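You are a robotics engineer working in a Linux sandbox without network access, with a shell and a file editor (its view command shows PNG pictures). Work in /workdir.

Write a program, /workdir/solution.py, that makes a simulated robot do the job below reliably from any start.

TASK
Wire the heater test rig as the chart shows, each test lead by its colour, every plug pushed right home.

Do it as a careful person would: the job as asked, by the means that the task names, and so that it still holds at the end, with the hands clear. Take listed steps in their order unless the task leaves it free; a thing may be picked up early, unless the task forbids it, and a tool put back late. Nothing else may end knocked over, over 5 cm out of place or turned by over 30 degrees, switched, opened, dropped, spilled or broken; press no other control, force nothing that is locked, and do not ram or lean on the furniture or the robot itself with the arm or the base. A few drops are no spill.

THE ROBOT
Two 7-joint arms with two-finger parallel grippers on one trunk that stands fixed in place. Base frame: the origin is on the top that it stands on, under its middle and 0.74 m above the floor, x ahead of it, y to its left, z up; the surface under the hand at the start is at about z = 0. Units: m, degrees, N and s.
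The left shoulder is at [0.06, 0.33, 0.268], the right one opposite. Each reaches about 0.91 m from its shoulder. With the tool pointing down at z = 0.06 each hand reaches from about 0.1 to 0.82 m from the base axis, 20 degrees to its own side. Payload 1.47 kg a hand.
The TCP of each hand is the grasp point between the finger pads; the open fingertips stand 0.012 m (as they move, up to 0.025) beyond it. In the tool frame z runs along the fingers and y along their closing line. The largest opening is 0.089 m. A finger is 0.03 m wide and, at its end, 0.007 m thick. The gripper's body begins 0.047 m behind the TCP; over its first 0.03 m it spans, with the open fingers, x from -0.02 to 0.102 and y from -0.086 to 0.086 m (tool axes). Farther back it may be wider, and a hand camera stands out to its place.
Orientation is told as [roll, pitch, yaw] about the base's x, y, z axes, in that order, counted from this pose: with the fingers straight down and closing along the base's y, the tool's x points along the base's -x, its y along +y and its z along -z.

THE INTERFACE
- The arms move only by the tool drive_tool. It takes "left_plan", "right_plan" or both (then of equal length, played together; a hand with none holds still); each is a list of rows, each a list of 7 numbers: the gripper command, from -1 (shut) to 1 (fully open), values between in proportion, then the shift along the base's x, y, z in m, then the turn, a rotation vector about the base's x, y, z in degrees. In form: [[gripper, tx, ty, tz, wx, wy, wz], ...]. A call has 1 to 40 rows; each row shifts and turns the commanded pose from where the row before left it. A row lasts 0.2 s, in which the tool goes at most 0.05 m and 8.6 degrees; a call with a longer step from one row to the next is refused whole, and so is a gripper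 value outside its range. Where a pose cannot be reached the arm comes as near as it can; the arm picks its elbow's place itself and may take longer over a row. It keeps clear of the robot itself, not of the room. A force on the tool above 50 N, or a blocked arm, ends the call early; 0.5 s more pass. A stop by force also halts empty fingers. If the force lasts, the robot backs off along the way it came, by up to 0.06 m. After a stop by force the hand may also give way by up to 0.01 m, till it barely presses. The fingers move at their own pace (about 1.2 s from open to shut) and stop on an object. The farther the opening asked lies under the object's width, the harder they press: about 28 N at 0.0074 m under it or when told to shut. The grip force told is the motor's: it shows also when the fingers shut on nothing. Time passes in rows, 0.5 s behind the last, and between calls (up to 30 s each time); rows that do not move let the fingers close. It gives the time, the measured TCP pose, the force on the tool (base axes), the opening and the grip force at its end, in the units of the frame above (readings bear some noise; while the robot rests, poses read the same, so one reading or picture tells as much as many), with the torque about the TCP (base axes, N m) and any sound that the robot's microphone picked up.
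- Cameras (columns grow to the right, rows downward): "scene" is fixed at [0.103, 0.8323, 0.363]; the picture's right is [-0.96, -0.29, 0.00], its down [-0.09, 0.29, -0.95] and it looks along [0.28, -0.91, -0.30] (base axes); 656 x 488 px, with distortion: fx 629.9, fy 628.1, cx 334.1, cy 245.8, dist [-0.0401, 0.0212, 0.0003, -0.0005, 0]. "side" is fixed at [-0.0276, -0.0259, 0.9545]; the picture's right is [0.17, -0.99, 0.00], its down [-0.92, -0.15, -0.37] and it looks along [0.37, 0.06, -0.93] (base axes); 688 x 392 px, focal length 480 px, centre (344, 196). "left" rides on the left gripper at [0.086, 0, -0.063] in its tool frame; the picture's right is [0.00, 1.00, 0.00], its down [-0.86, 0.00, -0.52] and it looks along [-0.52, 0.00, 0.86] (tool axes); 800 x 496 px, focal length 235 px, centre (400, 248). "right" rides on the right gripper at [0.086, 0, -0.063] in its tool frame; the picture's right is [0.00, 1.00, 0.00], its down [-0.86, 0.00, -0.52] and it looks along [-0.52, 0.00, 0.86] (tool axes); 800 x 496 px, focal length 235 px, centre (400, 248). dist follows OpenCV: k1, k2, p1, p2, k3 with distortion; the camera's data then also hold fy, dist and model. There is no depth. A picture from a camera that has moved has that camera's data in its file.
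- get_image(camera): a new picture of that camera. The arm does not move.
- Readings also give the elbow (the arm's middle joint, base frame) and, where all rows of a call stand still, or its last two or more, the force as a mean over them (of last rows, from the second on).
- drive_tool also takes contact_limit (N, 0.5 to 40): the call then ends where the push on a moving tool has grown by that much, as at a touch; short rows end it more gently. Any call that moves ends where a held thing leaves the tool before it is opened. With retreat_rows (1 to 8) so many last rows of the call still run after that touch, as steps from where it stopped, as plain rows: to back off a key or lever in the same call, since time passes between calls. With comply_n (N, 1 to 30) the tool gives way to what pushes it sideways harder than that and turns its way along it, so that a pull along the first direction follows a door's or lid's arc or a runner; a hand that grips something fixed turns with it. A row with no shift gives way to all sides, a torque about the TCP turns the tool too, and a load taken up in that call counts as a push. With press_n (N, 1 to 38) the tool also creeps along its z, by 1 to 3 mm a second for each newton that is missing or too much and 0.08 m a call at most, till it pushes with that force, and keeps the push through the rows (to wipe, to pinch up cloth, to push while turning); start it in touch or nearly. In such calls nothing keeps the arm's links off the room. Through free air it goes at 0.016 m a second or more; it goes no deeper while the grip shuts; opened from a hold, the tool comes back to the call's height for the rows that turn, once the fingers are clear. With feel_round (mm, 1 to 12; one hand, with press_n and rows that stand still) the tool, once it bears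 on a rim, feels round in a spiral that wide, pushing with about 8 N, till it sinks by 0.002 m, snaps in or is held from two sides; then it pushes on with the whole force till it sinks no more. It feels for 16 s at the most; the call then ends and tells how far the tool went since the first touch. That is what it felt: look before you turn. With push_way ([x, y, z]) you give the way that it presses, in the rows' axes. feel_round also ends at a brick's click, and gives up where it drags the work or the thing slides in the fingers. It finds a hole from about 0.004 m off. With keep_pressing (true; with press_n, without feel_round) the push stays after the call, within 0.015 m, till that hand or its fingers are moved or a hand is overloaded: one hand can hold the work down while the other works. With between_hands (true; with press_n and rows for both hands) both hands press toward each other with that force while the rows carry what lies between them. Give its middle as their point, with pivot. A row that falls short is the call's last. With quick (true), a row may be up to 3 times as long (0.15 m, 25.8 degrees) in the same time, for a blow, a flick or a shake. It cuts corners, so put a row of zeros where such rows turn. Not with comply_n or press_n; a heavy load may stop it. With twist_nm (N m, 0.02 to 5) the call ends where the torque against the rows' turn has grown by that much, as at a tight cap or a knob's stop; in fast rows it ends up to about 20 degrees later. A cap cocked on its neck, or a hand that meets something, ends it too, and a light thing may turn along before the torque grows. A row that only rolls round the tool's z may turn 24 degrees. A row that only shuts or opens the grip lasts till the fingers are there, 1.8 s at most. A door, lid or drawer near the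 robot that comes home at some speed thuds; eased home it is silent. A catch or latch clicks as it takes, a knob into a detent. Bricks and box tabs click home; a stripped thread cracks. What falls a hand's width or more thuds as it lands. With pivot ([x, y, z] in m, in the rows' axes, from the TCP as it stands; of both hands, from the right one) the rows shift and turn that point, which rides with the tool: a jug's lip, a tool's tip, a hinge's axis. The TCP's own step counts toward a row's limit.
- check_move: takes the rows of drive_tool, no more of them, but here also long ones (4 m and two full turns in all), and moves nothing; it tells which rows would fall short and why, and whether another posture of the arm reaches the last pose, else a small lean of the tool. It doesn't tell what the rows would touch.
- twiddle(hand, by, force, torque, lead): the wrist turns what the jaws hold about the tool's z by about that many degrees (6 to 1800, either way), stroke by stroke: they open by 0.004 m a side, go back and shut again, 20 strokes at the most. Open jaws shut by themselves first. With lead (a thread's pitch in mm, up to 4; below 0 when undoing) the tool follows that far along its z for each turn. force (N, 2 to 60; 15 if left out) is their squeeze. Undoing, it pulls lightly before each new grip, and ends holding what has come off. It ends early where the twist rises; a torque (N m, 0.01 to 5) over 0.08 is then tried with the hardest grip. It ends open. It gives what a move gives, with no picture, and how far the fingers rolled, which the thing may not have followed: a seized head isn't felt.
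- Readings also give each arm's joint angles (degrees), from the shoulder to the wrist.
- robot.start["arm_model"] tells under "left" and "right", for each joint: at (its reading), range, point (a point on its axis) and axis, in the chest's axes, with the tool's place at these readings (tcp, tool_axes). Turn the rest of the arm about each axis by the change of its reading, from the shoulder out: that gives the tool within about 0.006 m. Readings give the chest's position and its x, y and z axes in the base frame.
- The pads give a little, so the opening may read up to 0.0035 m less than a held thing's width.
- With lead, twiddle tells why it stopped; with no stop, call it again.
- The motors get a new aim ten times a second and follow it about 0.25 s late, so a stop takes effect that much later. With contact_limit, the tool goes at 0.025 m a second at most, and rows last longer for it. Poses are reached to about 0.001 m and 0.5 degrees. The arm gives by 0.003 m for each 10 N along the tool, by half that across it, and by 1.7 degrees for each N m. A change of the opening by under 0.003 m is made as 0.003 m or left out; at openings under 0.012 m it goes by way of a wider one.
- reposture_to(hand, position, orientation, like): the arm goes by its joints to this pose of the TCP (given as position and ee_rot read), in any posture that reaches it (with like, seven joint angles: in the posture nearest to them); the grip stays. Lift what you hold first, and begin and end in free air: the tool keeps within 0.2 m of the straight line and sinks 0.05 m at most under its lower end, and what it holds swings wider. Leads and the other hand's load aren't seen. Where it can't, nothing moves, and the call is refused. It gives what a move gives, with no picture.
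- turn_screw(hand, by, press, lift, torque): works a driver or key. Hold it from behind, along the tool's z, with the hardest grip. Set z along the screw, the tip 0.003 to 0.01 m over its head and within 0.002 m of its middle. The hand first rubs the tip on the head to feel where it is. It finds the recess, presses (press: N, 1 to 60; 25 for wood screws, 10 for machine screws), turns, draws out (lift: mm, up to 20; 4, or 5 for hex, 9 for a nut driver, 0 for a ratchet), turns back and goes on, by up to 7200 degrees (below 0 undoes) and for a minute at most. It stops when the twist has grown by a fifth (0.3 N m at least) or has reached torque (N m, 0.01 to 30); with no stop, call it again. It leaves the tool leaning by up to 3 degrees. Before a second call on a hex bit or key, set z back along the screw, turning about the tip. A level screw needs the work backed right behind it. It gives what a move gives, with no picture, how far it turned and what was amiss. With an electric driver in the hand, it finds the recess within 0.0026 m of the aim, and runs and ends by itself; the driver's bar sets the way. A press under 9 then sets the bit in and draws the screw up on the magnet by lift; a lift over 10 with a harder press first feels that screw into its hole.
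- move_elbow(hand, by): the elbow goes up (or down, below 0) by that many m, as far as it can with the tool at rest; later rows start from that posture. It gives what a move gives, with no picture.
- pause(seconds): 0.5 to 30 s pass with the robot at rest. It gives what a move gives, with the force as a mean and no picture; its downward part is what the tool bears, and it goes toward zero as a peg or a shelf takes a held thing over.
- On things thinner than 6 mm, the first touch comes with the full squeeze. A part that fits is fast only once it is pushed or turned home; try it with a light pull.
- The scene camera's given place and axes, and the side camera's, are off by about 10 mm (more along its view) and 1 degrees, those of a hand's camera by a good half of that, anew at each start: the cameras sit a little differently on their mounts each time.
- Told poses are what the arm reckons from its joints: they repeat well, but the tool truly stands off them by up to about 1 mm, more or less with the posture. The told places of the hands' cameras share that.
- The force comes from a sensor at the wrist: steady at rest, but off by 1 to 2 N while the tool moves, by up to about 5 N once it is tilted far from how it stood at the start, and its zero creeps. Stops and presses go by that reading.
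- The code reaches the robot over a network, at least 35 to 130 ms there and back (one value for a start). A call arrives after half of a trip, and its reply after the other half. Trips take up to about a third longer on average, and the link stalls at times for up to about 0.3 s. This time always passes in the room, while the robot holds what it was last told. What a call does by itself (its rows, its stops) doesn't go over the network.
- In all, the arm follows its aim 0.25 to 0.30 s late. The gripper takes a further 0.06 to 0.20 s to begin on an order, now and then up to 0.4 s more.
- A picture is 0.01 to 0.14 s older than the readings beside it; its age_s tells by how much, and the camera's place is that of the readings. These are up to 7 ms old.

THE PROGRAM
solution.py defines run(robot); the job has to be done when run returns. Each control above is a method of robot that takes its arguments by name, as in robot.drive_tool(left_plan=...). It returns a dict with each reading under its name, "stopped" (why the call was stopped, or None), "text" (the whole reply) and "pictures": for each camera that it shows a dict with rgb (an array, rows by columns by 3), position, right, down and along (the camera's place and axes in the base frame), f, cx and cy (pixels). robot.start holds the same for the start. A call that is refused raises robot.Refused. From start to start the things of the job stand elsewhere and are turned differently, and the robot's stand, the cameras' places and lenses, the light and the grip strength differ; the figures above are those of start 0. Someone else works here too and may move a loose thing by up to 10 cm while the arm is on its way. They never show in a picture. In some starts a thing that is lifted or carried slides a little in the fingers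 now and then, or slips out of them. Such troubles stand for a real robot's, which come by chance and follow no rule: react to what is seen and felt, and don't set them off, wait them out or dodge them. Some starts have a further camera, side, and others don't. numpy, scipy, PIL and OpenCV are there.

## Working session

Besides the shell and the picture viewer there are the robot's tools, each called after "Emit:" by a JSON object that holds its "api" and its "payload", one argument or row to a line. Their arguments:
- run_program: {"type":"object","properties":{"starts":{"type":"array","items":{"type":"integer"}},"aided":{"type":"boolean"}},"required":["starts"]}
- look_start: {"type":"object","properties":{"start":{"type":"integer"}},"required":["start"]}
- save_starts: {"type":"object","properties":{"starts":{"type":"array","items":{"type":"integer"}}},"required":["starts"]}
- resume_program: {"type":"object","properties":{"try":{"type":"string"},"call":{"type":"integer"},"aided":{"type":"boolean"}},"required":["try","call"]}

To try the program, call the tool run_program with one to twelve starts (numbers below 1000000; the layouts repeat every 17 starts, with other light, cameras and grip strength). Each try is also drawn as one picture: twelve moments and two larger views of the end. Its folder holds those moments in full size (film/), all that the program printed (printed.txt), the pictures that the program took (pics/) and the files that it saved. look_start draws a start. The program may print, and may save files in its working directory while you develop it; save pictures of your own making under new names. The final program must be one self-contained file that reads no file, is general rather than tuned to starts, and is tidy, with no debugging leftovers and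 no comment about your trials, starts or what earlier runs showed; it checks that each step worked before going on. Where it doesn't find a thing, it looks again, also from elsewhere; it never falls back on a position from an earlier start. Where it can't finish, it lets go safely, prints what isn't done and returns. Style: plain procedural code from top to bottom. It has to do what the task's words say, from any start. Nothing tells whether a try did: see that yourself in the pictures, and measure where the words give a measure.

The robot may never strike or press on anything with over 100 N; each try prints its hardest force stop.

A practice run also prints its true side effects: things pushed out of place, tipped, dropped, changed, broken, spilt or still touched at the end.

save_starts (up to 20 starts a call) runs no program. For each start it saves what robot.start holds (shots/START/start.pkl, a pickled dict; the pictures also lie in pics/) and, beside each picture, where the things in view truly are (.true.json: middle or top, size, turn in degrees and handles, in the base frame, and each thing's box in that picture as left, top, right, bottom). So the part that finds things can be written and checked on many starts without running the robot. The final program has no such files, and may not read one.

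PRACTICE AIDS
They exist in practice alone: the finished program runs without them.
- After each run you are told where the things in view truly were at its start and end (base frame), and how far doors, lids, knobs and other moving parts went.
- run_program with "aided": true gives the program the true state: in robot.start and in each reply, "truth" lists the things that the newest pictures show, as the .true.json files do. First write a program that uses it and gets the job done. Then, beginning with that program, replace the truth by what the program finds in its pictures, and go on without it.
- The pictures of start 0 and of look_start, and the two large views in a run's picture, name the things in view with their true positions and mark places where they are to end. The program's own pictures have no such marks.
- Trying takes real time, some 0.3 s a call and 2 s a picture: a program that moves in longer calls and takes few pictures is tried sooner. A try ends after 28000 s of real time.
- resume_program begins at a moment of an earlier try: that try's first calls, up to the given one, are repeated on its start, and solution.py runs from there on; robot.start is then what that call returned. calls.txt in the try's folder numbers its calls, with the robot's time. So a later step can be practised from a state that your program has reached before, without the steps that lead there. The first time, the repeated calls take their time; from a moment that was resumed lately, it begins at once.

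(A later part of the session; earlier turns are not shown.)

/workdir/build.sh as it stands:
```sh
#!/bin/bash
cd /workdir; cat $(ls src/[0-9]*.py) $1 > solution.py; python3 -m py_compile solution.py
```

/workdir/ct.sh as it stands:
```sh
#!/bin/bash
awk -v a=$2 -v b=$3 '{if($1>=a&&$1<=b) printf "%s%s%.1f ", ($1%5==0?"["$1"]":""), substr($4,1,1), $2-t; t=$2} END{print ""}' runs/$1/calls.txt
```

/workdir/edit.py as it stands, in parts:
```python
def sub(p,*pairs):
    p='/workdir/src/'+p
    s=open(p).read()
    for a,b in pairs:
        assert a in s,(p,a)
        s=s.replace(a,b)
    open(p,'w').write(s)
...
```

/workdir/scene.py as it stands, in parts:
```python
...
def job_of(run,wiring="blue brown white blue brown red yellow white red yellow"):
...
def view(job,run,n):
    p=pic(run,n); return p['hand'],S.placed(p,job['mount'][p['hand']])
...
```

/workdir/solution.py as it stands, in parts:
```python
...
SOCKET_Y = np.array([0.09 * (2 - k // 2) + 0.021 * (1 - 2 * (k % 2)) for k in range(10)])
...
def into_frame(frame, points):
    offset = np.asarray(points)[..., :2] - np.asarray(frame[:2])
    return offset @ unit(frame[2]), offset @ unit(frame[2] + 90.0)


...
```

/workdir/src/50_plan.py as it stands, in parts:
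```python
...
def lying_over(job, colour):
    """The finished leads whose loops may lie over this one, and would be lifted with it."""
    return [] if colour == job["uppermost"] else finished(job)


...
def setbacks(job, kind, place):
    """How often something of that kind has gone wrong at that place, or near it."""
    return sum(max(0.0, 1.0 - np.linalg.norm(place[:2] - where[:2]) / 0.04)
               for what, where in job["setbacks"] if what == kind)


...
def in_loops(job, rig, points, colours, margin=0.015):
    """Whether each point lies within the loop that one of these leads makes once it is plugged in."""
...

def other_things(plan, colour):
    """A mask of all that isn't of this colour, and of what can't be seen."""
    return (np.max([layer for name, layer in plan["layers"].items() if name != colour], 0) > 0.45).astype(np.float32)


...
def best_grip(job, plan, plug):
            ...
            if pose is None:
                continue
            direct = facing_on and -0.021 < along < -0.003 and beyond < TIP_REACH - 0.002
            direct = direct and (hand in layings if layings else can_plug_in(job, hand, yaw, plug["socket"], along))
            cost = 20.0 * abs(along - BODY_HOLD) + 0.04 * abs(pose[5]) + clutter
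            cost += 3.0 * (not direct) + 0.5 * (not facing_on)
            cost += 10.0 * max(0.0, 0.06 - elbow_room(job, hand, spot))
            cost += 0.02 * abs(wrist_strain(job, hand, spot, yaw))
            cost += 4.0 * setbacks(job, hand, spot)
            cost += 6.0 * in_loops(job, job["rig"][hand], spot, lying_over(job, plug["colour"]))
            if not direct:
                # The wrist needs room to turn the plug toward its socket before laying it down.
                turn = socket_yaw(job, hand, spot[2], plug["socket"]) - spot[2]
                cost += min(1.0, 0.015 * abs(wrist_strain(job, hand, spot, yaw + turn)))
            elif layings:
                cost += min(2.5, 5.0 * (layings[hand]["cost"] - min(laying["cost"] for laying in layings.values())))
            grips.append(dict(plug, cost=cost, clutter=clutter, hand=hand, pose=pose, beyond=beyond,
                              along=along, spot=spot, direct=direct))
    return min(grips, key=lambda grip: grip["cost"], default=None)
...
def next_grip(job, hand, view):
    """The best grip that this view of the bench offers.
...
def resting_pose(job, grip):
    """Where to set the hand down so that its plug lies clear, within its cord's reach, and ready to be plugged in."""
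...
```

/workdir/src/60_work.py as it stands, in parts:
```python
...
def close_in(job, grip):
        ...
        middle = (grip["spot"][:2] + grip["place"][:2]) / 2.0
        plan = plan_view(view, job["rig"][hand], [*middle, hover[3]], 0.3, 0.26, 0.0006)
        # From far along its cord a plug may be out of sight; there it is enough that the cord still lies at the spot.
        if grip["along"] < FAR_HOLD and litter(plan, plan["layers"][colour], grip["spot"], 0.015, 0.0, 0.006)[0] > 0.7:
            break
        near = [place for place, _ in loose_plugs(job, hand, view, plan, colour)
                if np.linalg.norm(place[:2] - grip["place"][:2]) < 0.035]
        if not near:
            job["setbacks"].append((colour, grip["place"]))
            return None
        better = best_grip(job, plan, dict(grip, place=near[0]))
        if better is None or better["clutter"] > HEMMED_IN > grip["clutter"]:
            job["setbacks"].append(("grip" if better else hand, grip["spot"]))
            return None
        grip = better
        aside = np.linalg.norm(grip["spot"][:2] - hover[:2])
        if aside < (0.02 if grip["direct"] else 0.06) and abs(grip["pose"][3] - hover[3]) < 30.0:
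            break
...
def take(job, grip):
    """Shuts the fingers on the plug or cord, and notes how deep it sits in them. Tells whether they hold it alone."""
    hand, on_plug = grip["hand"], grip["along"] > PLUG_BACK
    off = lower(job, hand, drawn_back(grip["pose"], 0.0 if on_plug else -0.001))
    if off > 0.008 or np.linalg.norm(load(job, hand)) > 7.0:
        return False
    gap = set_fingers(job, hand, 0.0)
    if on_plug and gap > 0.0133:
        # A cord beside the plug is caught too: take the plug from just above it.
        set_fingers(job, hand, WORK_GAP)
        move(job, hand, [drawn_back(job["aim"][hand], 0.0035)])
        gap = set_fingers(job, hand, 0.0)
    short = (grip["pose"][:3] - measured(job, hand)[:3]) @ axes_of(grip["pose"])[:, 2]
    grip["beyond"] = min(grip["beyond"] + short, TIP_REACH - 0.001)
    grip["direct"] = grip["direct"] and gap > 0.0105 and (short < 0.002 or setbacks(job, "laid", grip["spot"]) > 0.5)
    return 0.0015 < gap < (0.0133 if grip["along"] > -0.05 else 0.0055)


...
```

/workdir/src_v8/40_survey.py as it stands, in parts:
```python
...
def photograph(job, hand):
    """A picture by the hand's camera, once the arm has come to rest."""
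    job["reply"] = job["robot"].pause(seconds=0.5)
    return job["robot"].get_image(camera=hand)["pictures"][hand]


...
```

Emit:
{"api": "run_program", "payload": {
  "starts": [6866,6803,6804,6806,6808,6809,6813,6816]
}}

```text
start 6866: the program ran to its end; ended at 1566 s after 787 calls; force stops 0; side effects: none; picture: runs/042_start6866/film.png
truly, at the start (base frame, m): white test lead middle [0.472, -0.319, 0.003]; white banana plug middle [0.383, -0.153, 0.006], turned 51.0 degrees; white banana plug middle [0.561, -0.486, 0.006], turned 150.0 degrees; brown test lead middle [0.359, -0.225, 0.003]; brown banana plug middle [0.271, -0.057, 0.006], turned 178.0 degrees; brown banana plug middle [0.448, -0.392, 0.006], turned 48.0 degrees; blue test lead middle [0.425, -0.399, 0.003]; blue banana plug middle [0.325, -0.239, 0.006], turned 71.0 degrees; blue banana plug middle [0.528, -0.557, 0.006], turned 159.0 degrees; yellow test lead middle [0.316, -0.254, 0.003]; yellow banana plug middle [0.223, -0.09, 0.006], turned -178.0 degrees; yellow banana plug middle [0.412, -0.418, 0.006], turned 64.0 degrees; red test lead middle [0.379, -0.467, 0.003]; red banana plug middle [0.276, -0.309, 0.006], turned 56.0 degrees; red banana plug middle [0.482, -0.626, 0.006], turned -179.0 degrees; knurled nut middle [0.14, 0.097, 0.091], turned -59.0 degrees
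truly, at the end (base frame, m): white test lead middle [0.396, -0.305, 0.014]; white banana plug middle [0.411, -0.166, 0.032], turned 52.0 degrees; white banana plug middle [0.526, -0.356, 0.032], turned 124.0 degrees; brown test lead middle [0.334, -0.219, 0.017]; brown banana plug middle [0.386, -0.125, 0.032], turned 107.0 degrees; brown banana plug middle [0.458, -0.243, 0.032], turned -59.0 degrees; blue test lead middle [0.311, -0.195, 0.018]; blue banana plug middle [0.433, -0.202, 0.032], turned -59.0 degrees; blue banana plug middle [0.365, -0.089, 0.032], turned 131.0 degrees; yellow test lead middle [0.453, -0.423, 0.011]; yellow banana plug middle [0.504, -0.32, 0.032], turned 107.0 degrees; yellow banana plug middle [0.572, -0.433, 0.032], turned -74.0 degrees; red test lead middle [0.429, -0.387, 0.015]; red banana plug middle [0.551, -0.397, 0.032], turned 120.0 degrees; red banana plug middle [0.479, -0.279, 0.032], turned 157.0 degrees

start 6803: the program ran to its end; ended at 1471 s after 843 calls; force stops 0; side effects: none; picture: runs/042_start6803/film.png
truly, at the start (base frame, m): white test lead middle [0.37, 0.047, 0.003]; white banana plug middle [0.359, 0.236, 0.006], turned 26.0 degrees; white banana plug middle [0.379, -0.142, 0.006], turned 125.0 degrees; brown test lead middle [0.322, -0.093, 0.003]; brown banana plug middle [0.312, 0.093, 0.006], turned 9.0 degrees; brown banana plug middle [0.339, -0.28, 0.006], turned 2.0 degrees; blue test lead middle [0.284, -0.079, 0.003]; blue banana plug middle [0.272, 0.11, 0.006], turned 45.0 degrees; blue banana plug middle [0.293, -0.267, 0.006], turned 148.0 degrees; yellow test lead middle [0.219, 0.041, 0.003]; yellow banana plug middle [0.168, 0.223, 0.006],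 turned 174.0 degrees; yellow banana plug middle [0.272, -0.141, 0.006], turned 41.0 degrees; red test lead middle [0.322, -0.007, 0.004]; red banana plug middle [0.33, 0.181, 0.006], turned 8.0 degrees; red banana plug middle [0.306, -0.196, 0.006], turned -169.0 degrees; wiring chart middle [0.614, 0.029, 0.133], turned -86.0 degrees
truly, at the end (base frame, m): white test lead middle [0.314, -0.004, 0.014]; white banana plug middle [0.391, 0.112, 0.032], turned 0.0 degrees; white banana plug middle [0.405, -0.109, 0.032], turned 97.0 degrees; brown test lead middle [0.293, 0.085, 0.017]; brown banana plug middle [0.397, 0.022, 0.032], turned -112.0 degrees; brown banana plug middle [0.388, 0.16, 0.032], turned -112.0 degrees; blue test lead middle [0.29, 0.131, 0.016]; blue banana plug middle [0.386, 0.202, 0.032], turned 22.0 degrees; blue banana plug middle [0.394, 0.071, 0.032], turned 135.0 degrees; yellow test lead middle [0.307, -0.141, 0.015]; yellow banana plug middle [0.411, -0.199, 0.032], turned 80.0 degrees; yellow banana plug middle [0.403, -0.067, 0.032], turned -97.0 degrees; red test lead middle [0.306, -0.086, 0.016]; red banana plug middle [0.408, -0.157, 0.032], turned 80.0 degrees; red banana plug middle [0.399, -0.019, 0.032], turned -126.0 degrees

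start 6804: the program ran to its end; ended at 1530 s after 855 calls; force stops 0; side effects: none; picture: runs/042_start6804/film.png
truly, at the start (base frame, m): white test lead middle [0.294, -0.19, 0.003]; white banana plug middle [0.32, -0.004, 0.006], turned 3.0 degrees; white banana plug middle [0.286, -0.379, 0.006], turned 85.0 degrees; brown test lead middle [0.283, -0.077, 0.003]; brown banana plug middle [0.309, 0.11, 0.006], turned 106.0 degrees; brown banana plug middle [0.259, -0.265, 0.006], turned 10.0 degrees; blue test lead middle [0.243, -0.014, 0.003]; blue banana plug middle [0.282, 0.171, 0.006], turned 36.0 degrees; blue banana plug middle [0.203, -0.198, 0.006], turned 126.0 degrees; yellow test lead middle [0.187, -0.116, 0.003]; yellow banana plug middle [0.21, 0.072, 0.006], turned 151.0 degrees; yellow banana plug middle [0.166, -0.304, 0.006], turned 19.0 degrees; red test lead middle [0.142, 0.016, 0.003]; red banana plug middle [0.13, 0.204, 0.006], turned 27.0 degrees; red banana plug middle [0.152, -0.173, 0.006], turned 152.0 degrees; wiring chart middle [0.56, -0.157, 0.133], turned -97.0 degrees
truly, at the end (base frame, m): white test lead middle [0.257, -0.101, 0.013]; white banana plug middle [0.326, -0.222, 0.032], turned 79.0 degrees; white banana plug middle [0.354, -0.002, 0.032], turned 86.0 degrees; brown test lead middle [0.255, -0.015, 0.016]; brown banana plug middle [0.342, -0.091, 0.032], turned -65.0 degrees; brown banana plug middle [0.36, 0.046, 0.032], turned -155.0 degrees; blue test lead middle [0.26, 0.045, 0.017]; blue banana plug middle [0.365, 0.087, 0.032], turned -84.0 degrees; blue banana plug middle [0.349, -0.044, 0.032], turned -97.0 degrees; yellow test lead middle [0.228, -0.226,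 0.021]; yellow banana plug middle [0.315, -0.312, 0.032], turned 63.0 degrees; yellow banana plug middle [0.331, -0.18, 0.032], turned -140.0 degrees; red test lead middle [0.231, -0.181, 0.033]; red banana plug middle [0.337, -0.133, 0.032], turned -100.0 degrees; red banana plug middle [0.32, -0.27, 0.032], turned -100.0 degrees

start 6806: the program ran to its end; ended at 1219 s after 649 calls; force stops 0; side effects: none; picture: runs/042_start6806/film.png
truly, at the start (base frame, m): white test lead middle [0.33, -0.069, 0.003]; white banana plug middle [0.369, 0.115, 0.006], turned 1.0 degrees; white banana plug middle [0.313, -0.257, 0.006], turned 132.0 degrees; brown test lead middle [0.285, -0.135, 0.003]; brown banana plug middle [0.317, 0.051, 0.006], turned 154.0 degrees; brown banana plug middle [0.26, -0.322, 0.006], turned 22.0 degrees; blue test lead middle [0.234, -0.163, 0.003]; blue banana plug middle [0.276, 0.021, 0.006], turned 35.0 degrees; blue banana plug middle [0.189, -0.347, 0.006], turned 125.0 degrees; yellow test lead middle [0.242, 0.06, 0.003]; yellow banana plug middle [0.279, 0.246, 0.006], turned 147.0 degrees; yellow banana plug middle [0.207, -0.125, 0.006], turned 14.0 degrees; red test lead middle [0.134, -0.007, 0.003]; red banana plug middle [0.207, 0.167, 0.006], turned 0.0 degrees; red banana plug middle [0.059, -0.18, 0.006], turned 126.0 degrees; wiring chart middle [0.571, -0.117, 0.133], turned -104.0 degrees
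truly, at the end (base frame, m): white test lead middle [0.275, -0.045, 0.015]; white banana plug middle [0.332, -0.173, 0.032], turned 74.0 degrees; white banana plug middle [0.384, 0.043, 0.032], turned 77.0 degrees; brown test lead middle [0.284, 0.047, 0.011]; brown banana plug middle [0.363, -0.045, 0.032], turned -24.0 degrees; brown banana plug middle [0.395, 0.089, 0.032], turned -119.0 degrees; blue test lead middle [0.294, 0.088, 0.017]; blue banana plug middle [0.405, 0.13, 0.032], turned 76.0 degrees; blue banana plug middle [0.374, 0.002, 0.032], turned 77.0 degrees; yellow test lead middle [0.229, -0.172, 0.015]; yellow banana plug middle [0.31, -0.26, 0.032], turned 55.0 degrees; yellow banana plug middle [0.342, -0.132, 0.032], turned -137.0 degrees; red test lead middle [0.24, -0.13, 0.018]; red banana plug middle [0.32, -0.22, 0.032], turned 60.0 degrees; red banana plug middle [0.353, -0.086, 0.032], turned -170.0 degrees

start 6808: the program ran to its end; ended at 1227 s after 645 calls; force stops 0; side effects: none; picture: runs/042_start6808/film.png
truly, at the start (base frame, m): white test lead middle [0.269, -0.18, 0.003]; white banana plug middle [0.298, 0.007, 0.006], turned 126.0 degrees; white banana plug middle [0.232, -0.365, 0.006], turned 171.0 degrees; brown test lead middle [0.231, -0.138, 0.003]; brown banana plug middle [0.263, 0.048, 0.006], turned -6.0 degrees; brown banana plug middle [0.202, -0.325, 0.006], turned 30.0 degrees; blue test lead middle [0.191, -0.156, 0.003]; blue banana plug middle [0.23, 0.029, 0.006], turned 36.0 degrees; blue banana plug middle [0.151, -0.341, 0.006], turned 127.0 degrees; yellow test lead middle [0.169, 0.038, 0.003]; yellow banana plug middle [0.183, 0.227, 0.006], turned 153.0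 degrees; yellow banana plug middle [0.156, -0.15, 0.006], turned 21.0 degrees; red test lead middle [0.257, -0.04, 0.003]; red banana plug middle [0.271, 0.147, 0.006], turned 1.0 degrees; red banana plug middle [0.259, -0.227, 0.01], turned 174.0 degrees; wiring chart middle [0.523, -0.131, 0.133], turned -100.0 degrees
truly, at the end (base frame, m): white test lead middle [0.224, -0.078, 0.015]; white banana plug middle [0.288, -0.202, 0.032], turned 79.0 degrees; white banana plug middle [0.327, 0.016, 0.032], turned 80.0 degrees; brown test lead middle [0.225, 0.011, 0.018]; brown banana plug middle [0.311, -0.072, 0.032], turned 120.0 degrees; brown banana plug middle [0.335, 0.064, 0.032], turned 82.0 degrees; blue test lead middle [0.232, 0.058, 0.018]; blue banana plug middle [0.341, 0.105, 0.032], turned 65.0 degrees; blue banana plug middle [0.319, -0.025, 0.032], turned 80.0 degrees; yellow test lead middle [0.184, -0.21, 0.016]; yellow banana plug middle [0.272, -0.291, 0.032], turned 80.0 degrees; yellow banana plug middle [0.295, -0.161, 0.032], turned 80.0 degrees; red test lead middle [0.195, -0.161, 0.015]; red banana plug middle [0.279, -0.249, 0.032], turned 66.0 degrees; red banana plug middle [0.303, -0.113, 0.032], turned 132.0 degrees

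start 6809: the program ran to its end; ended at 1435 s after 753 calls; force stops 0; side effects: none; picture: runs/042_start6809/film.png
truly, at the start (base frame, m): white test lead middle [0.316, -0.168, 0.004]; white banana plug middle [0.317, 0.02, 0.006], turned 176.0 degrees; white banana plug middle [0.334, -0.357, 0.006], turned 3.0 degrees; brown test lead middle [0.335, -0.101, 0.007]; brown banana plug middle [0.35, 0.086, 0.006], turned 4.0 degrees; brown banana plug middle [0.302, -0.286, 0.006], turned 176.0 degrees; blue test lead middle [0.291, -0.078, 0.003]; blue banana plug middle [0.305, 0.11, 0.006], turned 36.0 degrees; blue banana plug middle [0.276, -0.267, 0.006], turned 142.0 degrees; yellow test lead middle [0.189, -0.043, 0.003]; yellow banana plug middle [0.153, 0.142, 0.006], turned 170.0 degrees; yellow banana plug middle [0.226, -0.229, 0.006], turned 36.0 degrees; red test lead middle [0.164, -0.149, 0.003]; red banana plug middle [0.109, 0.031, 0.006], turned 64.0 degrees; red banana plug middle [0.188, -0.335, 0.006], turned 80.0 degrees; wiring chart middle [0.596, -0.102, 0.133], turned -89.0 degrees
truly, at the end (base frame, m): white test lead middle [0.291, -0.107, 0.013]; white banana plug middle [0.372, 0.006, 0.032], turned 64.0 degrees; white banana plug middle [0.378, -0.216, 0.032], turned 92.0 degrees; brown test lead middle [0.275, -0.02, 0.016]; brown banana plug middle [0.371, 0.054, 0.032], turned -88.0 degrees; brown banana plug middle [0.375, -0.084, 0.032], turned -89.0 degrees; blue test lead middle [0.273, 0.033, 0.014]; blue banana plug middle [0.37, 0.096, 0.032], turned 65.0 degrees; blue banana plug middle [0.373, -0.036, 0.032], turned 87.0 degrees; yellow test lead middle [0.279, -0.242, 0.014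]; yellow banana plug middle [0.38, -0.306, 0.032], turned 76.0 degrees; yellow banana plug middle [0.377, -0.174, 0.032], turned -135.0 degrees; red test lead middle [0.279, -0.197, 0.017]; red banana plug middle [0.379, -0.264, 0.032], turned 80.0 degrees; red banana plug middle [0.376, -0.126, 0.032], turned 92.0 degrees

start 6813: the program ran to its end; ended at 1231 s after 650 calls; force stops 0; side effects: none; picture: runs/042_start6813/film.png
truly, at the start (base frame, m): white test lead middle [0.301, -0.124, 0.003]; white banana plug middle [0.321, 0.064, 0.006], turned 17.0 degrees; white banana plug middle [0.278, -0.311, 0.006], turned 115.0 degrees; brown test lead middle [0.293, 0.004, 0.003]; brown banana plug middle [0.335, 0.188, 0.006], turned 137.0 degrees; brown banana plug middle [0.252, -0.181, 0.006], turned 7.0 degrees; blue test lead middle [0.252, -0.068, 0.003]; blue banana plug middle [0.294, 0.116, 0.006], turned 35.0 degrees; blue banana plug middle [0.208, -0.252, 0.006], turned 125.0 degrees; yellow test lead middle [0.198, 0.042, 0.003]; yellow banana plug middle [0.285, 0.206, 0.006], turned 167.0 degrees; yellow banana plug middle [0.099, -0.118, 0.006], turned 122.0 degrees; red test lead middle [0.206, -0.042, 0.004]; red banana plug middle [0.197, 0.14, 0.006], turned -70.0 degrees; red banana plug middle [0.138, -0.212, 0.006], turned 136.0 degrees; wiring chart middle [0.573, -0.095, 0.133], turned -104.0 degrees
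truly, at the end (base frame, m): white test lead middle [0.276, -0.021, 0.017]; white banana plug middle [0.333, -0.15, 0.032], turned 48.0 degrees; white banana plug middle [0.386, 0.066, 0.032], turned 138.0 degrees; brown test lead middle [0.284, 0.07, 0.017]; brown banana plug middle [0.364, -0.022, 0.032], turned 54.0 degrees; brown banana plug middle [0.397, 0.112, 0.032], turned 98.0 degrees; blue test lead middle [0.294, 0.112, 0.015]; blue banana plug middle [0.408, 0.153, 0.032], turned -90.0 degrees; blue banana plug middle [0.376, 0.025, 0.032], turned -156.0 degrees; yellow test lead middle [0.23, -0.149, 0.015]; yellow banana plug middle [0.311, -0.237, 0.032], turned 64.0 degrees; yellow banana plug middle [0.343, -0.109, 0.032], turned 70.0 degrees; red test lead middle [0.243, -0.104, 0.015]; red banana plug middle [0.321, -0.197, 0.032], turned 65.0 degrees; red banana plug middle [0.354, -0.063, 0.032], turned -133.0 degrees

start 6816: the program ran to its end; ended at 1333 s after 636 calls; force stops 0; side effects: none; picture: runs/042_start6816/film.png
truly, at the start (base frame, m): white test lead middle [0.361, 0.062, 0.003]; white banana plug middle [0.365, 0.251, 0.006], turned 22.0 degrees; white banana plug middle [0.357, -0.127, 0.006], turned 121.0 degrees; brown test lead middle [0.328, 0.077, 0.003]; brown banana plug middle [0.333, 0.266, 0.006], turned 148.0 degrees; brown banana plug middle [0.324, -0.112, 0.006], turned 18.0 degrees; blue test lead middle [0.395, -0.073, 0.003]; blue banana plug middle [0.379, 0.115, 0.006], turned 51.0 degrees; blue banana plug middle [0.409, -0.262, 0.006], turned 152.0 degrees; yellow test lead middle [0.255, 0.124, 0.003]; yellow banana plug middle [0.255, 0.313, 0.006], turned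 158.0 degrees; yellow banana plug middle [0.257, -0.065, 0.006], turned 26.0 degrees; red test lead middle [0.172, 0.065, 0.003]; red banana plug middle [0.203, 0.251, 0.006], turned 14.0 degrees; red banana plug middle [0.139, -0.121, 0.006], turned 139.0 degrees; wiring chart middle [0.617, 0.064, 0.133], turned -90.0 degrees
truly, at the end (base frame, m): white test lead middle [0.314, 0.042, 0.014]; white banana plug middle [0.401, 0.151, 0.032], turned 86.0 degrees; white banana plug middle [0.397, -0.07, 0.032], turned 164.0 degrees; brown test lead middle [0.303, 0.132, 0.015]; brown banana plug middle [0.402, 0.2, 0.032], turned 70.0 degrees; brown banana plug middle [0.399, 0.061, 0.032], turned -114.0 degrees; blue test lead middle [0.308, 0.199, 0.016]; blue banana plug middle [0.4, 0.11, 0.032], turned -91.0 degrees; blue banana plug middle [0.402, 0.241, 0.032], turned -91.0 degrees; yellow test lead middle [0.301, -0.081, 0.014]; yellow banana plug middle [0.398, -0.028, 0.032], turned -13.0 degrees; yellow banana plug middle [0.396, -0.16, 0.032], turned 179.0 degrees; red test lead middle [0.3, -0.053, 0.015]; red banana plug middle [0.396, -0.119, 0.032], turned -46.0 degrees; red banana plug middle [0.399, 0.02, 0.032], turned 100.0 degrees
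```

```bash
cd /workdir && ./build.sh; cat > odd.sh <<'E'
#!/bin/bash
for r in runs/$1_*; do r=${r#runs/}; echo "== ${r#*_start} $(cat runs/$r/printed.txt | head -3) goes $(./lg.sh $r | grep -c .) drops $(grep -c DROP runs/$r/log.txt)"; ./lg.sh $r | sed 's/ REF//g' | grep -v -E "^[0-9]+ [a-z]+[0-9] [LR]d c[0-9.]+ (>d-[0-9]+ )?(r-?[0-9]+ )?(m[01].[0-9] )?t [0-9.]+ T ((fly [0-9] T )?P 22 (F P 38 )?T OK|DROP)" | grep . | cut -c1-90; done
E
chmod +x odd.sh; ./odd.sh 042
```

```text
== 6803  goes 22 drops 3
643 bro4 Ld c1.9 >d-20 m2.1 t 3.5 T lay
682 bro4 Ld c2.0
697 bro4 Ld c2.0
723 bro4 Ld c2.1
749 bro4 Ld c2.0
911 blu3 Rd c0.8 >d-4 m0.8 t 11.5 T lay
102 bro4 Ld c7.3 >d-12 m1.4 t 11.5 T lay
106 yel6 Rr c4.8 >r-47 t 3.5 T lay
133 bro4 Rr c4.9 >r-107 t 3.5 T lay
== 6804  goes 26 drops 4
376 bro1 Rd c0.3 >d-20 m0.1 t 12 T FAILED lay
620 yel6 Ld c2.1 >d-4 m1.9 t 11.5 T lay
877 blu3 Ld c0.2 >d-12 t 12.5 T lay
905 blu3 Ld c2.7 >d-20 m2.6 t 11.5 T lay
963 blu3 Rr c6.4 >r-177 t 3.1 T lay
100 blu3 Rd c1.1 >d-4 m0.9 t 11.5 T lay
125 red5 Ld c1.3 m1.2 t 12.5 T lay
128 red5 Ld c3.6 >d-20 m3.3 t 2.9 T lay
131 red5 Ld c2.0 >d-12 m1.8 t 11.5 T FAILED lay
133 red5 Lr c5.5 >r-127 t 2.9 T lay
137 red5 Ld c5.1 m5.1 t 2.9 T lay
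141 red5 Lr c5.5 >r-117 t 3.1 T lay
145 red5 Ld c5.3 >d-4 m5.1 t 12.5 T P 22 T OK 92/-0.6 95/-1.9 95/0.0 91/-0.8 94/-1.6 95/-1
== 6806  goes 18 drops 3
405 blu0 Lr c6.2 >r-167 t 3.2 T lay
563 yel6 Ld c1.8 >d-20 m2.0 t 12 T lay
633 yel6 Ld c0.6 >d-20 m0.7 t 11.6 T lay
865 red5 Ld c2.4 >d-4 m2.5 t 11.6 T lay
109 blu3 Ld c1.5 t 11.6 T lay
== 6808  goes 19 drops 3
238 bro1 Rd c1.9
413 red5 Ld c1.0 >d-12 m1.1 t 11.5 T lay
501 bro1 Rd c3.0 m3.1 t 11.5 T fly 4 T P 22 T OK
757 blu3 Rd c1.3 >d-20 m1.1 t 11.5 T lay
841 blu3 Rr c5.7 >r-117 t 3.7 T lay
936 yel6 Rr c4.9 >r-47 t 3.7 T lay
112 yel6 Ld c0.7 >d-4 m0.4 t 11.5 T lay
== 6809  goes 21 drops 4
608 blu3 Ld c2.1 >d-16 m2.0 t 11.6 T lay
678 blu3 Ld c1.1
710 blu3 Ld c4.3 >r-57 m4.7 t 3.6 T lay
741 blu3 Ld c2.4 >d-20 m2.4 t 11.6 T lay
977 yel6 Ld c2.2 >d-20 m2.0 t 11.6 T lay
104 yel6 Ld c0.9 >d-12 m1.0 t 11.6 T lay
113 red5 Lr c4.1 >r-37 t 6.9 T lay
== 6813  goes 17 drops 4
395 blu3 Rd c0.9 >d-4 m0.8 t 12 T lay
863 red5 Ld c0.2 >d-20 m0.6 t 12.5 T lay
112 yel6 Ld c0.9 >d-20 m1.1 t 12.5 T lay
== 6816  goes 17 drops 4
266 blu3 Rr c3.5 >r-8 t 11.6 T lay
546 blu3 Ld c0.3 t 11.6 T fly 3 F lay
121 red8 Lr c4.5 >r4 r12 m0.8 t 11.9 T lay
== 6866  goes 23 drops 3
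438 bro4 Rr c4.0 >r-16 t 11.5 T lay
473 bro4 Rr c3.7 >r-8 t 12.4 T lay
508 bro4 Rd c2.8 >d-4 m2.1 t 12.4 T DROP 58 FAILED lay
539 bro4 Rd c1.3 >d-4 m1.4 t 11.5 T lay !!571.1: the held thing left the to
598 bro4 Rd c1.0 >d-20 m2.1 t 10 T !!615.3: the held thing left the to lay
629 bro4 Rd c2.6 >d-20 m2.6 t 10.3 T lay
887 blu3 Rr c5.2 >r-67 t 3.6 T lay
112 yel9 Rr c3.5 >r-8 t 11.5 T lay
119 yel9 Rd c1.1 >d-4 m0.6 t 11.5 T lay
144 red8 Rd c2.4 >d-20 m2.1 t 11.5 T lay
```

```bash
cd /workdir && cat > pt.py <<'E'
"""pt.py width RUN:t0,t1.. : overview and close picture after each time"""
import sys,glob
from PIL import Image, ImageDraw
w=int(sys.argv[1]); h=w*496//800; c=1440//w; ims=[]
for a in sys.argv[2:]:
    run,ts=a.split(':'); d=glob.glob('runs/'+run.replace('_','_start'))[0]
    fs=[f for f in sorted(glob.glob(d+'/pics/*.png'),key=lambda f:int(f.split('/')[-1].split('_')[0])) if '/000_' not in f]
    cs=[float(l.split()[1]) for l in open(d+'/calls.txt') if 'get_image' in l][-len(fs):]
    for t in ts.split(','):
        k=min(range(len(cs)),key=lambda k:abs(cs[k]-float(t.rstrip('+'))))+t.count('+')
        im=Image.open(fs[k]).convert('RGB').crop((130,0,670,335)).resize((w,h),Image.LANCZOS); ImageDraw.Draw(im).text((5,5),'%s %s %d'%(run,fs[k].split('/')[-1],cs[k]),fill=(0,255,0)); ims.append(im)
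W=Image.new('RGB',(w*c,h*-(-len(ims)//c)))
for i,im in enumerate(ims): W.paste(im,(w*(i%c),h*(i//c)))
W.save('v/a.png')
E
grep -o "^shot p1[2-4][0-9][0-9]" runs/042_start6804/log.txt | tr '\n' ' '; python3 pt.py 480 042_6803:643+,682,682+ 042_6804:1255+,1285+,1315+
```

```text
shot p1218 shot p1253 shot p1284 shot p1311 shot p1333 shot p1371 shot p1410 shot p1458 
```

View /workdir/v/a.png

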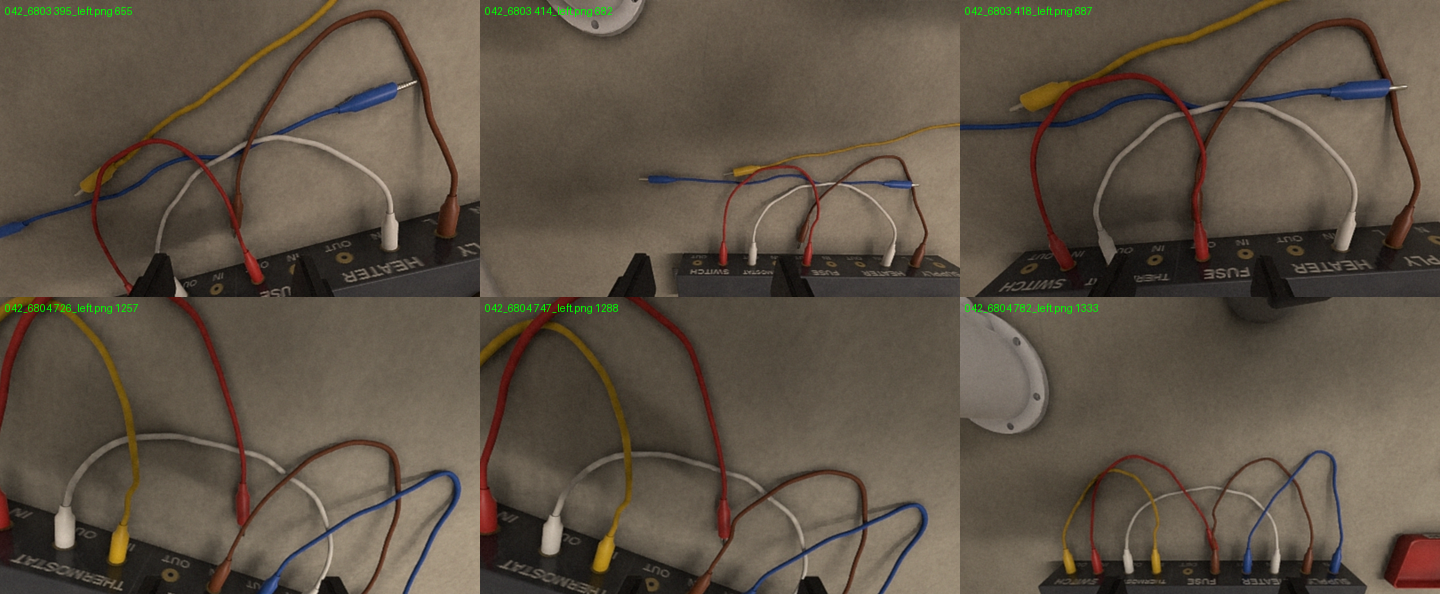

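```bash
cd /workdir && python3 - <<'E'
from edit import *
sub('50_plan.py',
('''def other_things(plan, colour):''','''def overhung(job, rig, spot, colour):
    """Whether a finished loop may lie over that spot of a lead, or a seated plug's cord comes down over it."""
    ahead, left = into_frame(rig, spot)
    return (in_loops(job, rig, spot, lying_over(job, colour))
            or any(ahead > -0.095 and abs(left - SOCKET_Y[socket]) < 0.028 for socket in job["seated"]))


def other_things(plan, colour):'''),
('''            cost += 4.0 * setbacks(job, hand, spot)
            cost += 6.0 * in_loops(job, job["rig"][hand], spot, lying_over(job, plug["colour"]))
''','''            cost += 4.0 * setbacks(job, hand, spot) + 6.0 * overhung(job, job["rig"][hand], spot, plug["colour"])
'''))
sub('60_work.py',
('''    return 0.0015 < gap < (0.0133 if grip["along"] > -0.05 else 0.0055)
''','''    return (0.0055 if on_plug else 0.0015) < gap < (0.0133 if grip["along"] > -0.05 else 0.0055)
'''),
('''            job["setbacks"].append((colour, grip["place"]))
''','''            job["setbacks"] += [(colour, grip["place"]), ("grip", grip["spot"])]
'''))
E
./build.sh; python3 lint.py; awk 'length>120' solution.py; cat > t_h2.py <<'E'
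from scene import *
for run,seated,col,ns in (('042_start6803',{1,2,7,5,8},'brown',(414,)),('042_start6804',set(range(10))-{5},'red',(722,743,782))):
    job=job_of(run); job['seated']=seated; job['uppermost']=col
    for n in ns:
        hand,v=view(job,run,n); g=S.next_grip(job,hand,v); job['aim'][g['hand']]=g['pose']; r=S.resting_pose(job,g)
        print(n,g['colour'],g['hand'],g['direct'],'along %d cost %.1f'%(g['along']*1e3,g['cost']),np.round(S.into_frame(job['rig'][hand],g['place']),3),np.round(S.into_frame(job['rig'][hand],g['spot']),3),'->',np.round(S.into_frame(job['rig'][hand],r),3))
E
python3 t_h2.py
```

```text
unused top {'run'}
blank runs 0 lines 1431
414 brown right False along -147 cost 5.8 [-0.04  -0.023] [-0.159  0.051] -> [-0.144  0.16 ]
722 red left True along -20 cost 0.8 [-0.077  0.017] [-0.095  0.009] -> [-0.18 -0.02]
743 red left True along -20 cost 1.1 [-0.078  0.015] [-0.096  0.006] -> [-0.18 -0.02]
782 red left False along -67 cost 4.2 [-0.035  0.017] [-0.096 -0.009] -> [-0.144 -0.04 ]
```

```bash
cd /workdir && sed -i 's/ahead > -0.095 and abs/ahead > -0.105 and abs/' src/50_plan.py && rm -rf src_v9 && cp -r src src_v9 && ./build.sh src/x_drop.py
```

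```text
(no output)
```

Emit:
{"api": "run_program", "payload": {
  "starts": [6820,6821,6814,6818,6844,6822]
}}

```text
start 6820: the program ran to its end; ended at 1015 s after 510 calls; force stops 0; side effects: none; picture: runs/043_start6820/film.png
truly, at the start (base frame, m): white test lead middle [0.37, 0.047, 0.003]; white banana plug middle [0.359, 0.236, 0.006], turned 26.0 degrees; white banana plug middle [0.379, -0.142, 0.006], turned 125.0 degrees; brown test lead middle [0.322, -0.093, 0.003]; brown banana plug middle [0.312, 0.093, 0.006], turned 9.0 degrees; brown banana plug middle [0.339, -0.28, 0.006], turned 2.0 degrees; blue test lead middle [0.284, -0.079, 0.003]; blue banana plug middle [0.272, 0.11, 0.006], turned 45.0 degrees; blue banana plug middle [0.293, -0.267, 0.006], turned 148.0 degrees; yellow test lead middle [0.219, 0.041, 0.003]; yellow banana plug middle [0.168, 0.223, 0.006], turned 174.0 degrees; yellow banana plug middle [0.272, -0.141, 0.006], turned 41.0 degrees; red test lead middle [0.322, -0.007, 0.004]; red banana plug middle [0.33, 0.181, 0.006], turned 8.0 degrees; red banana plug middle [0.306, -0.196, 0.006], turned -169.0 degrees; wiring chart middle [0.614, 0.029, 0.133], turned -86.0 degrees
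truly, at the end (base frame, m): white test lead middle [0.314, -0.004, 0.014]; white banana plug middle [0.391, 0.112, 0.032], turned 38.0 degrees; white banana plug middle [0.405, -0.109, 0.032], turned 96.0 degrees; brown test lead middle [0.293, 0.087, 0.015]; brown banana plug middle [0.397, 0.023, 0.032], turned 69.0 degrees; brown banana plug middle [0.388, 0.16, 0.032], turned -125.0 degrees; blue test lead middle [0.292, 0.131, 0.015]; blue banana plug middle [0.394, 0.07, 0.032], turned 79.0 degrees; blue banana plug middle [0.386, 0.202, 0.032], turned -140.0 degrees; yellow test lead middle [0.307, -0.141, 0.015]; yellow banana plug middle [0.411, -0.199, 0.032], turned 86.0 degrees; yellow banana plug middle [0.403, -0.067, 0.032], turned -154.0 degrees; red test lead middle [0.305, -0.091, 0.015]; red banana plug middle [0.408, -0.157, 0.032], turned 90.0 degrees; red banana plug middle [0.4, -0.019, 0.032], turned -120.0 degrees

start 6821: the program ran to its end; ended at 1355 s after 715 calls; force stops 0; side effects: none; picture: runs/043_start6821/film.png
truly, at the start (base frame, m): white test lead middle [0.294, -0.19, 0.003]; white banana plug middle [0.32, -0.004, 0.006], turned 3.0 degrees; white banana plug middle [0.286, -0.379, 0.006], turned 85.0 degrees; brown test lead middle [0.283, -0.077, 0.003]; brown banana plug middle [0.309, 0.11, 0.006], turned 106.0 degrees; brown banana plug middle [0.259, -0.265, 0.006], turned 10.0 degrees; blue test lead middle [0.243, -0.014, 0.003]; blue banana plug middle [0.282, 0.171, 0.006], turned 36.0 degrees; blue banana plug middle [0.203, -0.198, 0.006], turned 126.0 degrees; yellow test lead middle [0.187, -0.116, 0.003]; yellow banana plug middle [0.21, 0.072, 0.006], turned 151.0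 degrees; yellow banana plug middle [0.166, -0.304, 0.006], turned 19.0 degrees; red test lead middle [0.142, 0.016, 0.003]; red banana plug middle [0.13, 0.204, 0.006], turned 27.0 degrees; red banana plug middle [0.152, -0.173, 0.006], turned 152.0 degrees; wiring chart middle [0.56, -0.157, 0.133], turned -97.0 degrees
truly, at the end (base frame, m): white test lead middle [0.257, -0.102, 0.013]; white banana plug middle [0.326, -0.222, 0.032], turned 81.0 degrees; white banana plug middle [0.354, -0.002, 0.032], turned 84.0 degrees; brown test lead middle [0.252, -0.01, 0.015]; brown banana plug middle [0.343, -0.091, 0.032], turned 51.0 degrees; brown banana plug middle [0.36, 0.046, 0.032], turned -146.0 degrees; blue test lead middle [0.259, 0.032, 0.023]; blue banana plug middle [0.365, 0.088, 0.032], turned -84.0 degrees; blue banana plug middle [0.349, -0.043, 0.032], turned -98.0 degrees; yellow test lead middle [0.228, -0.228, 0.016]; yellow banana plug middle [0.315, -0.311, 0.032], turned 51.0 degrees; yellow banana plug middle [0.331, -0.18, 0.032], turned -109.0 degrees; red test lead middle [0.23, -0.191, 0.017]; red banana plug middle [0.337, -0.133, 0.032], turned 65.0 degrees; red banana plug middle [0.32, -0.27, 0.032], turned -157.0 degrees

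start 6814: the program ran to its end; ended at 1221 s after 600 calls; force stops 0; side effects: none; picture: runs/043_start6814/film.png
truly, at the start (base frame, m): white test lead middle [0.346, 0.012, 0.004]; white banana plug middle [0.308, 0.196, 0.006], turned 10.0 degrees; white banana plug middle [0.401, -0.169, 0.006], turned -77.0 degrees; brown test lead middle [0.364, -0.074, 0.003]; brown banana plug middle [0.336, 0.11, 0.006], turned -165.0 degrees; brown banana plug middle [0.365, -0.262, 0.006], turned 16.0 degrees; blue test lead middle [0.277, -0.057, 0.003]; blue banana plug middle [0.264, 0.132, 0.006], turned 61.0 degrees; blue banana plug middle [0.291, -0.245, 0.006], turned 129.0 degrees; yellow test lead middle [0.251, 0.089, 0.003]; yellow banana plug middle [0.263, 0.278, 0.006], turned 153.0 degrees; yellow banana plug middle [0.241, -0.1, 0.006], turned 23.0 degrees; red test lead middle [0.205, -0.072, 0.003]; red banana plug middle [0.163, 0.112, 0.006], turned 36.0 degrees; red banana plug middle [0.244, -0.257, 0.006], turned 161.0 degrees; wiring chart middle [0.595, 0.005, 0.133], turned -82.0 degrees
truly, at the end (base frame, m): white test lead middle [0.293, -0.036, 0.015]; white banana plug middle [0.392, -0.135, 0.032], turned 92.0 degrees; white banana plug middle [0.362, 0.085, 0.032], turned -160.0 degrees; brown test lead middle [0.27, 0.071, 0.015]; brown banana plug middle [0.374, -0.004, 0.032], turned -82.0 degrees; brown banana plug middle [0.356, 0.133, 0.032], turned -82.0 degrees; blue test lead middle [0.267, 0.1, 0.016]; blue banana plug middle [0.368, 0.043, 0.032], turned -82.0 degrees; blue banana plug middle [0.35, 0.174, 0.032], turned -101.0 degrees; yellow test lead middle [0.298, -0.173,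 0.015]; yellow banana plug middle [0.387, -0.093, 0.032], turned 75.0 degrees; yellow banana plug middle [0.404, -0.224, 0.032], turned -158.0 degrees; red test lead middle [0.292, -0.128, 0.017]; red banana plug middle [0.399, -0.182, 0.032], turned 88.0 degrees; red banana plug middle [0.38, -0.046, 0.032], turned 166.0 degrees

start 6818: the program ran to its end; ended at 1537 s after 802 calls; force stops 0; side effects: none; picture: runs/043_start6818/film.png
truly, at the start (base frame, m): white test lead middle [0.326, -0.192, 0.003]; white banana plug middle [0.351, -0.005, 0.006], turned 15.0 degrees; white banana plug middle [0.3, -0.379, 0.006], turned 114.0 degrees; brown test lead middle [0.309, -0.086, 0.003]; brown banana plug middle [0.344, 0.099, 0.006], turned 139.0 degrees; brown banana plug middle [0.275, -0.272, 0.006], turned 9.0 degrees; blue test lead middle [0.245, -0.234, 0.003]; blue banana plug middle [0.281, -0.049, 0.006], turned 30.0 degrees; blue banana plug middle [0.208, -0.42, 0.006], turned 134.0 degrees; yellow test lead middle [0.212, -0.045, 0.003]; yellow banana plug middle [0.201, 0.143, 0.006], turned 149.0 degrees; yellow banana plug middle [0.223, -0.234, 0.006], turned 9.0 degrees; red test lead middle [0.19, -0.046, 0.004]; red banana plug middle [0.247, 0.134, 0.006], turned 164.0 degrees; red banana plug middle [0.152, -0.23, 0.006], turned -5.0 degrees; wiring chart middle [0.594, -0.192, 0.133], turned -98.0 degrees
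truly, at the end (base frame, m): white test lead middle [0.293, -0.157, 0.017]; white banana plug middle [0.391, -0.053, 0.032], turned 82.0 degrees; white banana plug middle [0.362, -0.272, 0.032], turned -109.0 degrees; brown test lead middle [0.294, -0.07, 0.023]; brown banana plug middle [0.379, -0.142, 0.032], turned 15.0 degrees; brown banana plug middle [0.398, -0.005, 0.032], turned -98.0 degrees; blue test lead middle [0.298, -0.014, 0.015]; blue banana plug middle [0.386, -0.094, 0.032], turned 65.0 degrees; blue banana plug middle [0.403, 0.037, 0.032], turned 95.0 degrees; yellow test lead middle [0.294, -0.32, 0.02]; yellow banana plug middle [0.35, -0.362, 0.032], turned 56.0 degrees; yellow banana plug middle [0.367, -0.231, 0.032], turned 91.0 degrees; red test lead middle [0.267, -0.235, 0.017]; red banana plug middle [0.355, -0.32, 0.032], turned -101.0 degrees; red banana plug middle [0.374, -0.183, 0.032], turned 4.0 degrees

start 6844: the program ran to its end; ended at 1415 s after 713 calls; force stops 0; side effects: none; picture: runs/043_start6844/film.png
truly, at the start (base frame, m): white test lead middle [0.334, -0.008, 0.003]; white banana plug middle [0.384, 0.174, 0.006], turned 17.0 degrees; white banana plug middle [0.284, -0.191, 0.006], turned 72.0 degrees; brown test lead middle [0.282, -0.049, 0.003]; brown banana plug middle [0.355, 0.125, 0.006], turned 81.0 degrees; brown banana plug middle [0.228, -0.229, 0.006], turned 13.0 degrees; blue test lead middle [0.295, 0.063, 0.003]; blue banana plug middle [0.351, 0.244, 0.006], turned 40.0 degrees; blue banana plug middle [0.238, -0.117, 0.006], turned 108.0 degrees; yellow test lead middle [0.214, -0.029, 0.003]; yellow banana plug middle [0.267, 0.152, 0.006], turned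 141.0 degrees; yellow banana plug middle [0.162, -0.211, 0.006], turned 9.0 degrees; red test lead middle [0.231, 0.094, 0.003]; red banana plug middle [0.297, 0.271, 0.006], turned 3.0 degrees; red banana plug middle [0.164, -0.082, 0.006], turned 128.0 degrees; knurled nut middle [0.401, 0.5, 0.091], turned -104.0 degrees
truly, at the end (base frame, m): white test lead middle [0.294, 0.035, 0.013]; white banana plug middle [0.348, -0.092, 0.032], turned 51.0 degrees; white banana plug middle [0.403, 0.123, 0.032], turned 78.0 degrees; brown test lead middle [0.301, 0.128, 0.016]; brown banana plug middle [0.381, 0.036, 0.032], turned 69.0 degrees; brown banana plug middle [0.415, 0.169, 0.032], turned 101.0 degrees; blue test lead middle [0.314, 0.173, 0.016]; blue banana plug middle [0.393, 0.082, 0.032], turned 55.0 degrees; blue banana plug middle [0.425, 0.21, 0.032], turned 88.0 degrees; yellow test lead middle [0.245, -0.102, 0.019]; yellow banana plug middle [0.326, -0.179, 0.032], turned -14.0 degrees; yellow banana plug middle [0.359, -0.051, 0.032], turned -104.0 degrees; red test lead middle [0.256, -0.049, 0.015]; red banana plug middle [0.37, -0.005, 0.032], turned -91.0 degrees; red banana plug middle [0.336, -0.139, 0.032], turned 156.0 degrees

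start 6822: the program ran to its end; ended at 1075 s after 556 calls; force stops 0; side effects: none; picture: runs/043_start6822/film.png
truly, at the start (base frame, m): white test lead middle [0.353, 0.048, 0.003]; white banana plug middle [0.31, 0.232, 0.006], turned 36.0 degrees; white banana plug middle [0.396, -0.136, 0.006], turned 135.0 degrees; brown test lead middle [0.286, 0.03, 0.004]; brown banana plug middle [0.237, 0.211, 0.006], turned 179.0 degrees; brown banana plug middle [0.293, -0.157, 0.006], turned -15.0 degrees; blue test lead middle [0.336, -0.096, 0.003]; blue banana plug middle [0.253, 0.074, 0.006], turned 63.0 degrees; blue banana plug middle [0.417, -0.267, 0.006], turned 146.0 degrees; yellow test lead middle [0.229, -0.118, 0.003]; yellow banana plug middle [0.148, 0.052, 0.006], turned -156.0 degrees; yellow banana plug middle [0.312, -0.288, 0.006], turned 34.0 degrees; red test lead middle [0.191, 0.042, 0.004]; red banana plug middle [0.161, 0.229, 0.006], turned 24.0 degrees; red banana plug middle [0.215, -0.146, 0.006], turned -84.0 degrees; wiring chart middle [0.602, 0.041, 0.133], turned -76.0 degrees
truly, at the end (base frame, m): white test lead middle [0.308, -0.029, 0.014]; white banana plug middle [0.416, -0.117, 0.032], turned 100.0 degrees; white banana plug middle [0.364, 0.098, 0.032], turned 107.0 degrees; brown test lead middle [0.271, 0.056, 0.018]; brown banana plug middle [0.385, 0.011, 0.032], turned -178.0 degrees; brown banana plug middle [0.353, 0.145, 0.032], turned 179.0 degrees; blue test lead middle [0.261, 0.098, 0.015]; blue banana plug middle [0.343, 0.186, 0.032], turned 61.0 degrees; blue banana plug middle [0.374, 0.058, 0.032], turned 158.0 degrees; yellow test lead middle [0.328, -0.165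, 0.014]; yellow banana plug middle [0.407, -0.076, 0.032], turned -53.0 degrees; yellow banana plug middle [0.439, -0.205, 0.032], turned -179.0 degrees; red test lead middle [0.317, -0.11, 0.016]; red banana plug middle [0.396, -0.03, 0.032], turned 17.0 degrees; red banana plug middle [0.429, -0.164, 0.032], turned -86.0 degrees
```

```bash
cd /workdir && ./build.sh && md5sum solution.py && python3 lint.py && ./odd.sh 043
```

```text
e05092310c9dcd5090989eb746b00a4f  solution.py
unused top {'run'}
blank runs 0 lines 1431
== 6814  goes 15 drops 2
249 bro4 Ld c0.6 r8 t 11.9 T fly 4 F lay
678 blu3 Rr c6.6 >r-187 t 3.6 T lay
874 yel6 Ld c1.5 m1.7 t 11.6 T lay
== 6818  goes 24 drops 3
264 whi7 Rd c0.7 t 11.6 T lay
414 whi2 Ld c1.3
431 whi2 Ld c3.5 >r-107 t 3.6 T lay
506 whi2 Ld c0.9 m1.4 t 12.4 T lay
819 bro1 Lr c3.3 >r-107 t 2.4 T lay
860 bro1 Ld c3.1 >d-12 m3.0 t 11.6 T P 22 T OK
106 red5 Ld c2.4 m2.6 t 12 T lay
115 yel6 Rd c6.7 >d-20 m0.2 t 19.2 F
118 yel6 Rd c8.9 >d-20 m2.5 t 19.2 F
122 yel6 Rd c11.2 >d-16 m5.1 t 18.4 F
124 yel6 Rr c11.6 >r-57 m1.1 t 2.8 T lay
128 yel9 Rd c1.1 >d-20 m0.1 t 11.6 T lay
== 6820  goes 11 drops 0
794 yel6 Rr c4.8 >r-47 t 3.6 T lay
== 6821  goes 20 drops 3
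527 yel6 Ld c2.1 m1.9 t 11.5 T lay
595 yel6 Ld c0.9 >d-4 m0.7 t 11.5 T lay
827 blu3 Ld c6.5 >d-20 m0.2 t 12.4 T lay
857 blu3 Rr c6.6 >r-187 t 2.7 T lay
901 blu3 Rr c6.4 >r-77 t 2.3 T lay
989 blu3 Ld c1.0 m0.8 t 12.4 T lay
124 red5 Ld c1.7 >d-16 m1.6 t 12 T lay
== 6822  goes 14 drops 3
960 red5 Lr c4.8 >r-97 t 3.2 T lay
== 6844  goes 19 drops 3
426 bro4 Rd c0.6 >d-20 m0.6 t 11.6 T lay
674 blu3 Rd c3.4 >d-4 m3.1 t 11.6 T lay
917 red5 Lr c7.9 >r-177 m1.5 t 3.2 T lay
959 red5 Ld c0.4 m0.4 t 12.4 T lay
106 yel6 Lr c4.5 >r-77 t 3.6 T lay
126 yel6 Lr c6.4 >r-177 t 3.6 T lay
```

```bash
cd /workdir && grep -n -i -E "open\(|note\(|truth|pickle|debug|trial|imwrite|random|start [0-9]" solution.py; awk 'length>120' solution.py; grep -n "print(" solution.py; cp solution.py final_v9.py; md5sum solution.py
```

```text
1392:            print(f"Not done: the {colour} plug {state} socket {socket + 1} from the left.")
1425:            print(f"Nothing is wired: {trouble}.")
1429:        print(f"The wiring was broken off, as the robot refused a move: {refusal}")
e05092310c9dcd5090989eb746b00a4f  solution.py
```

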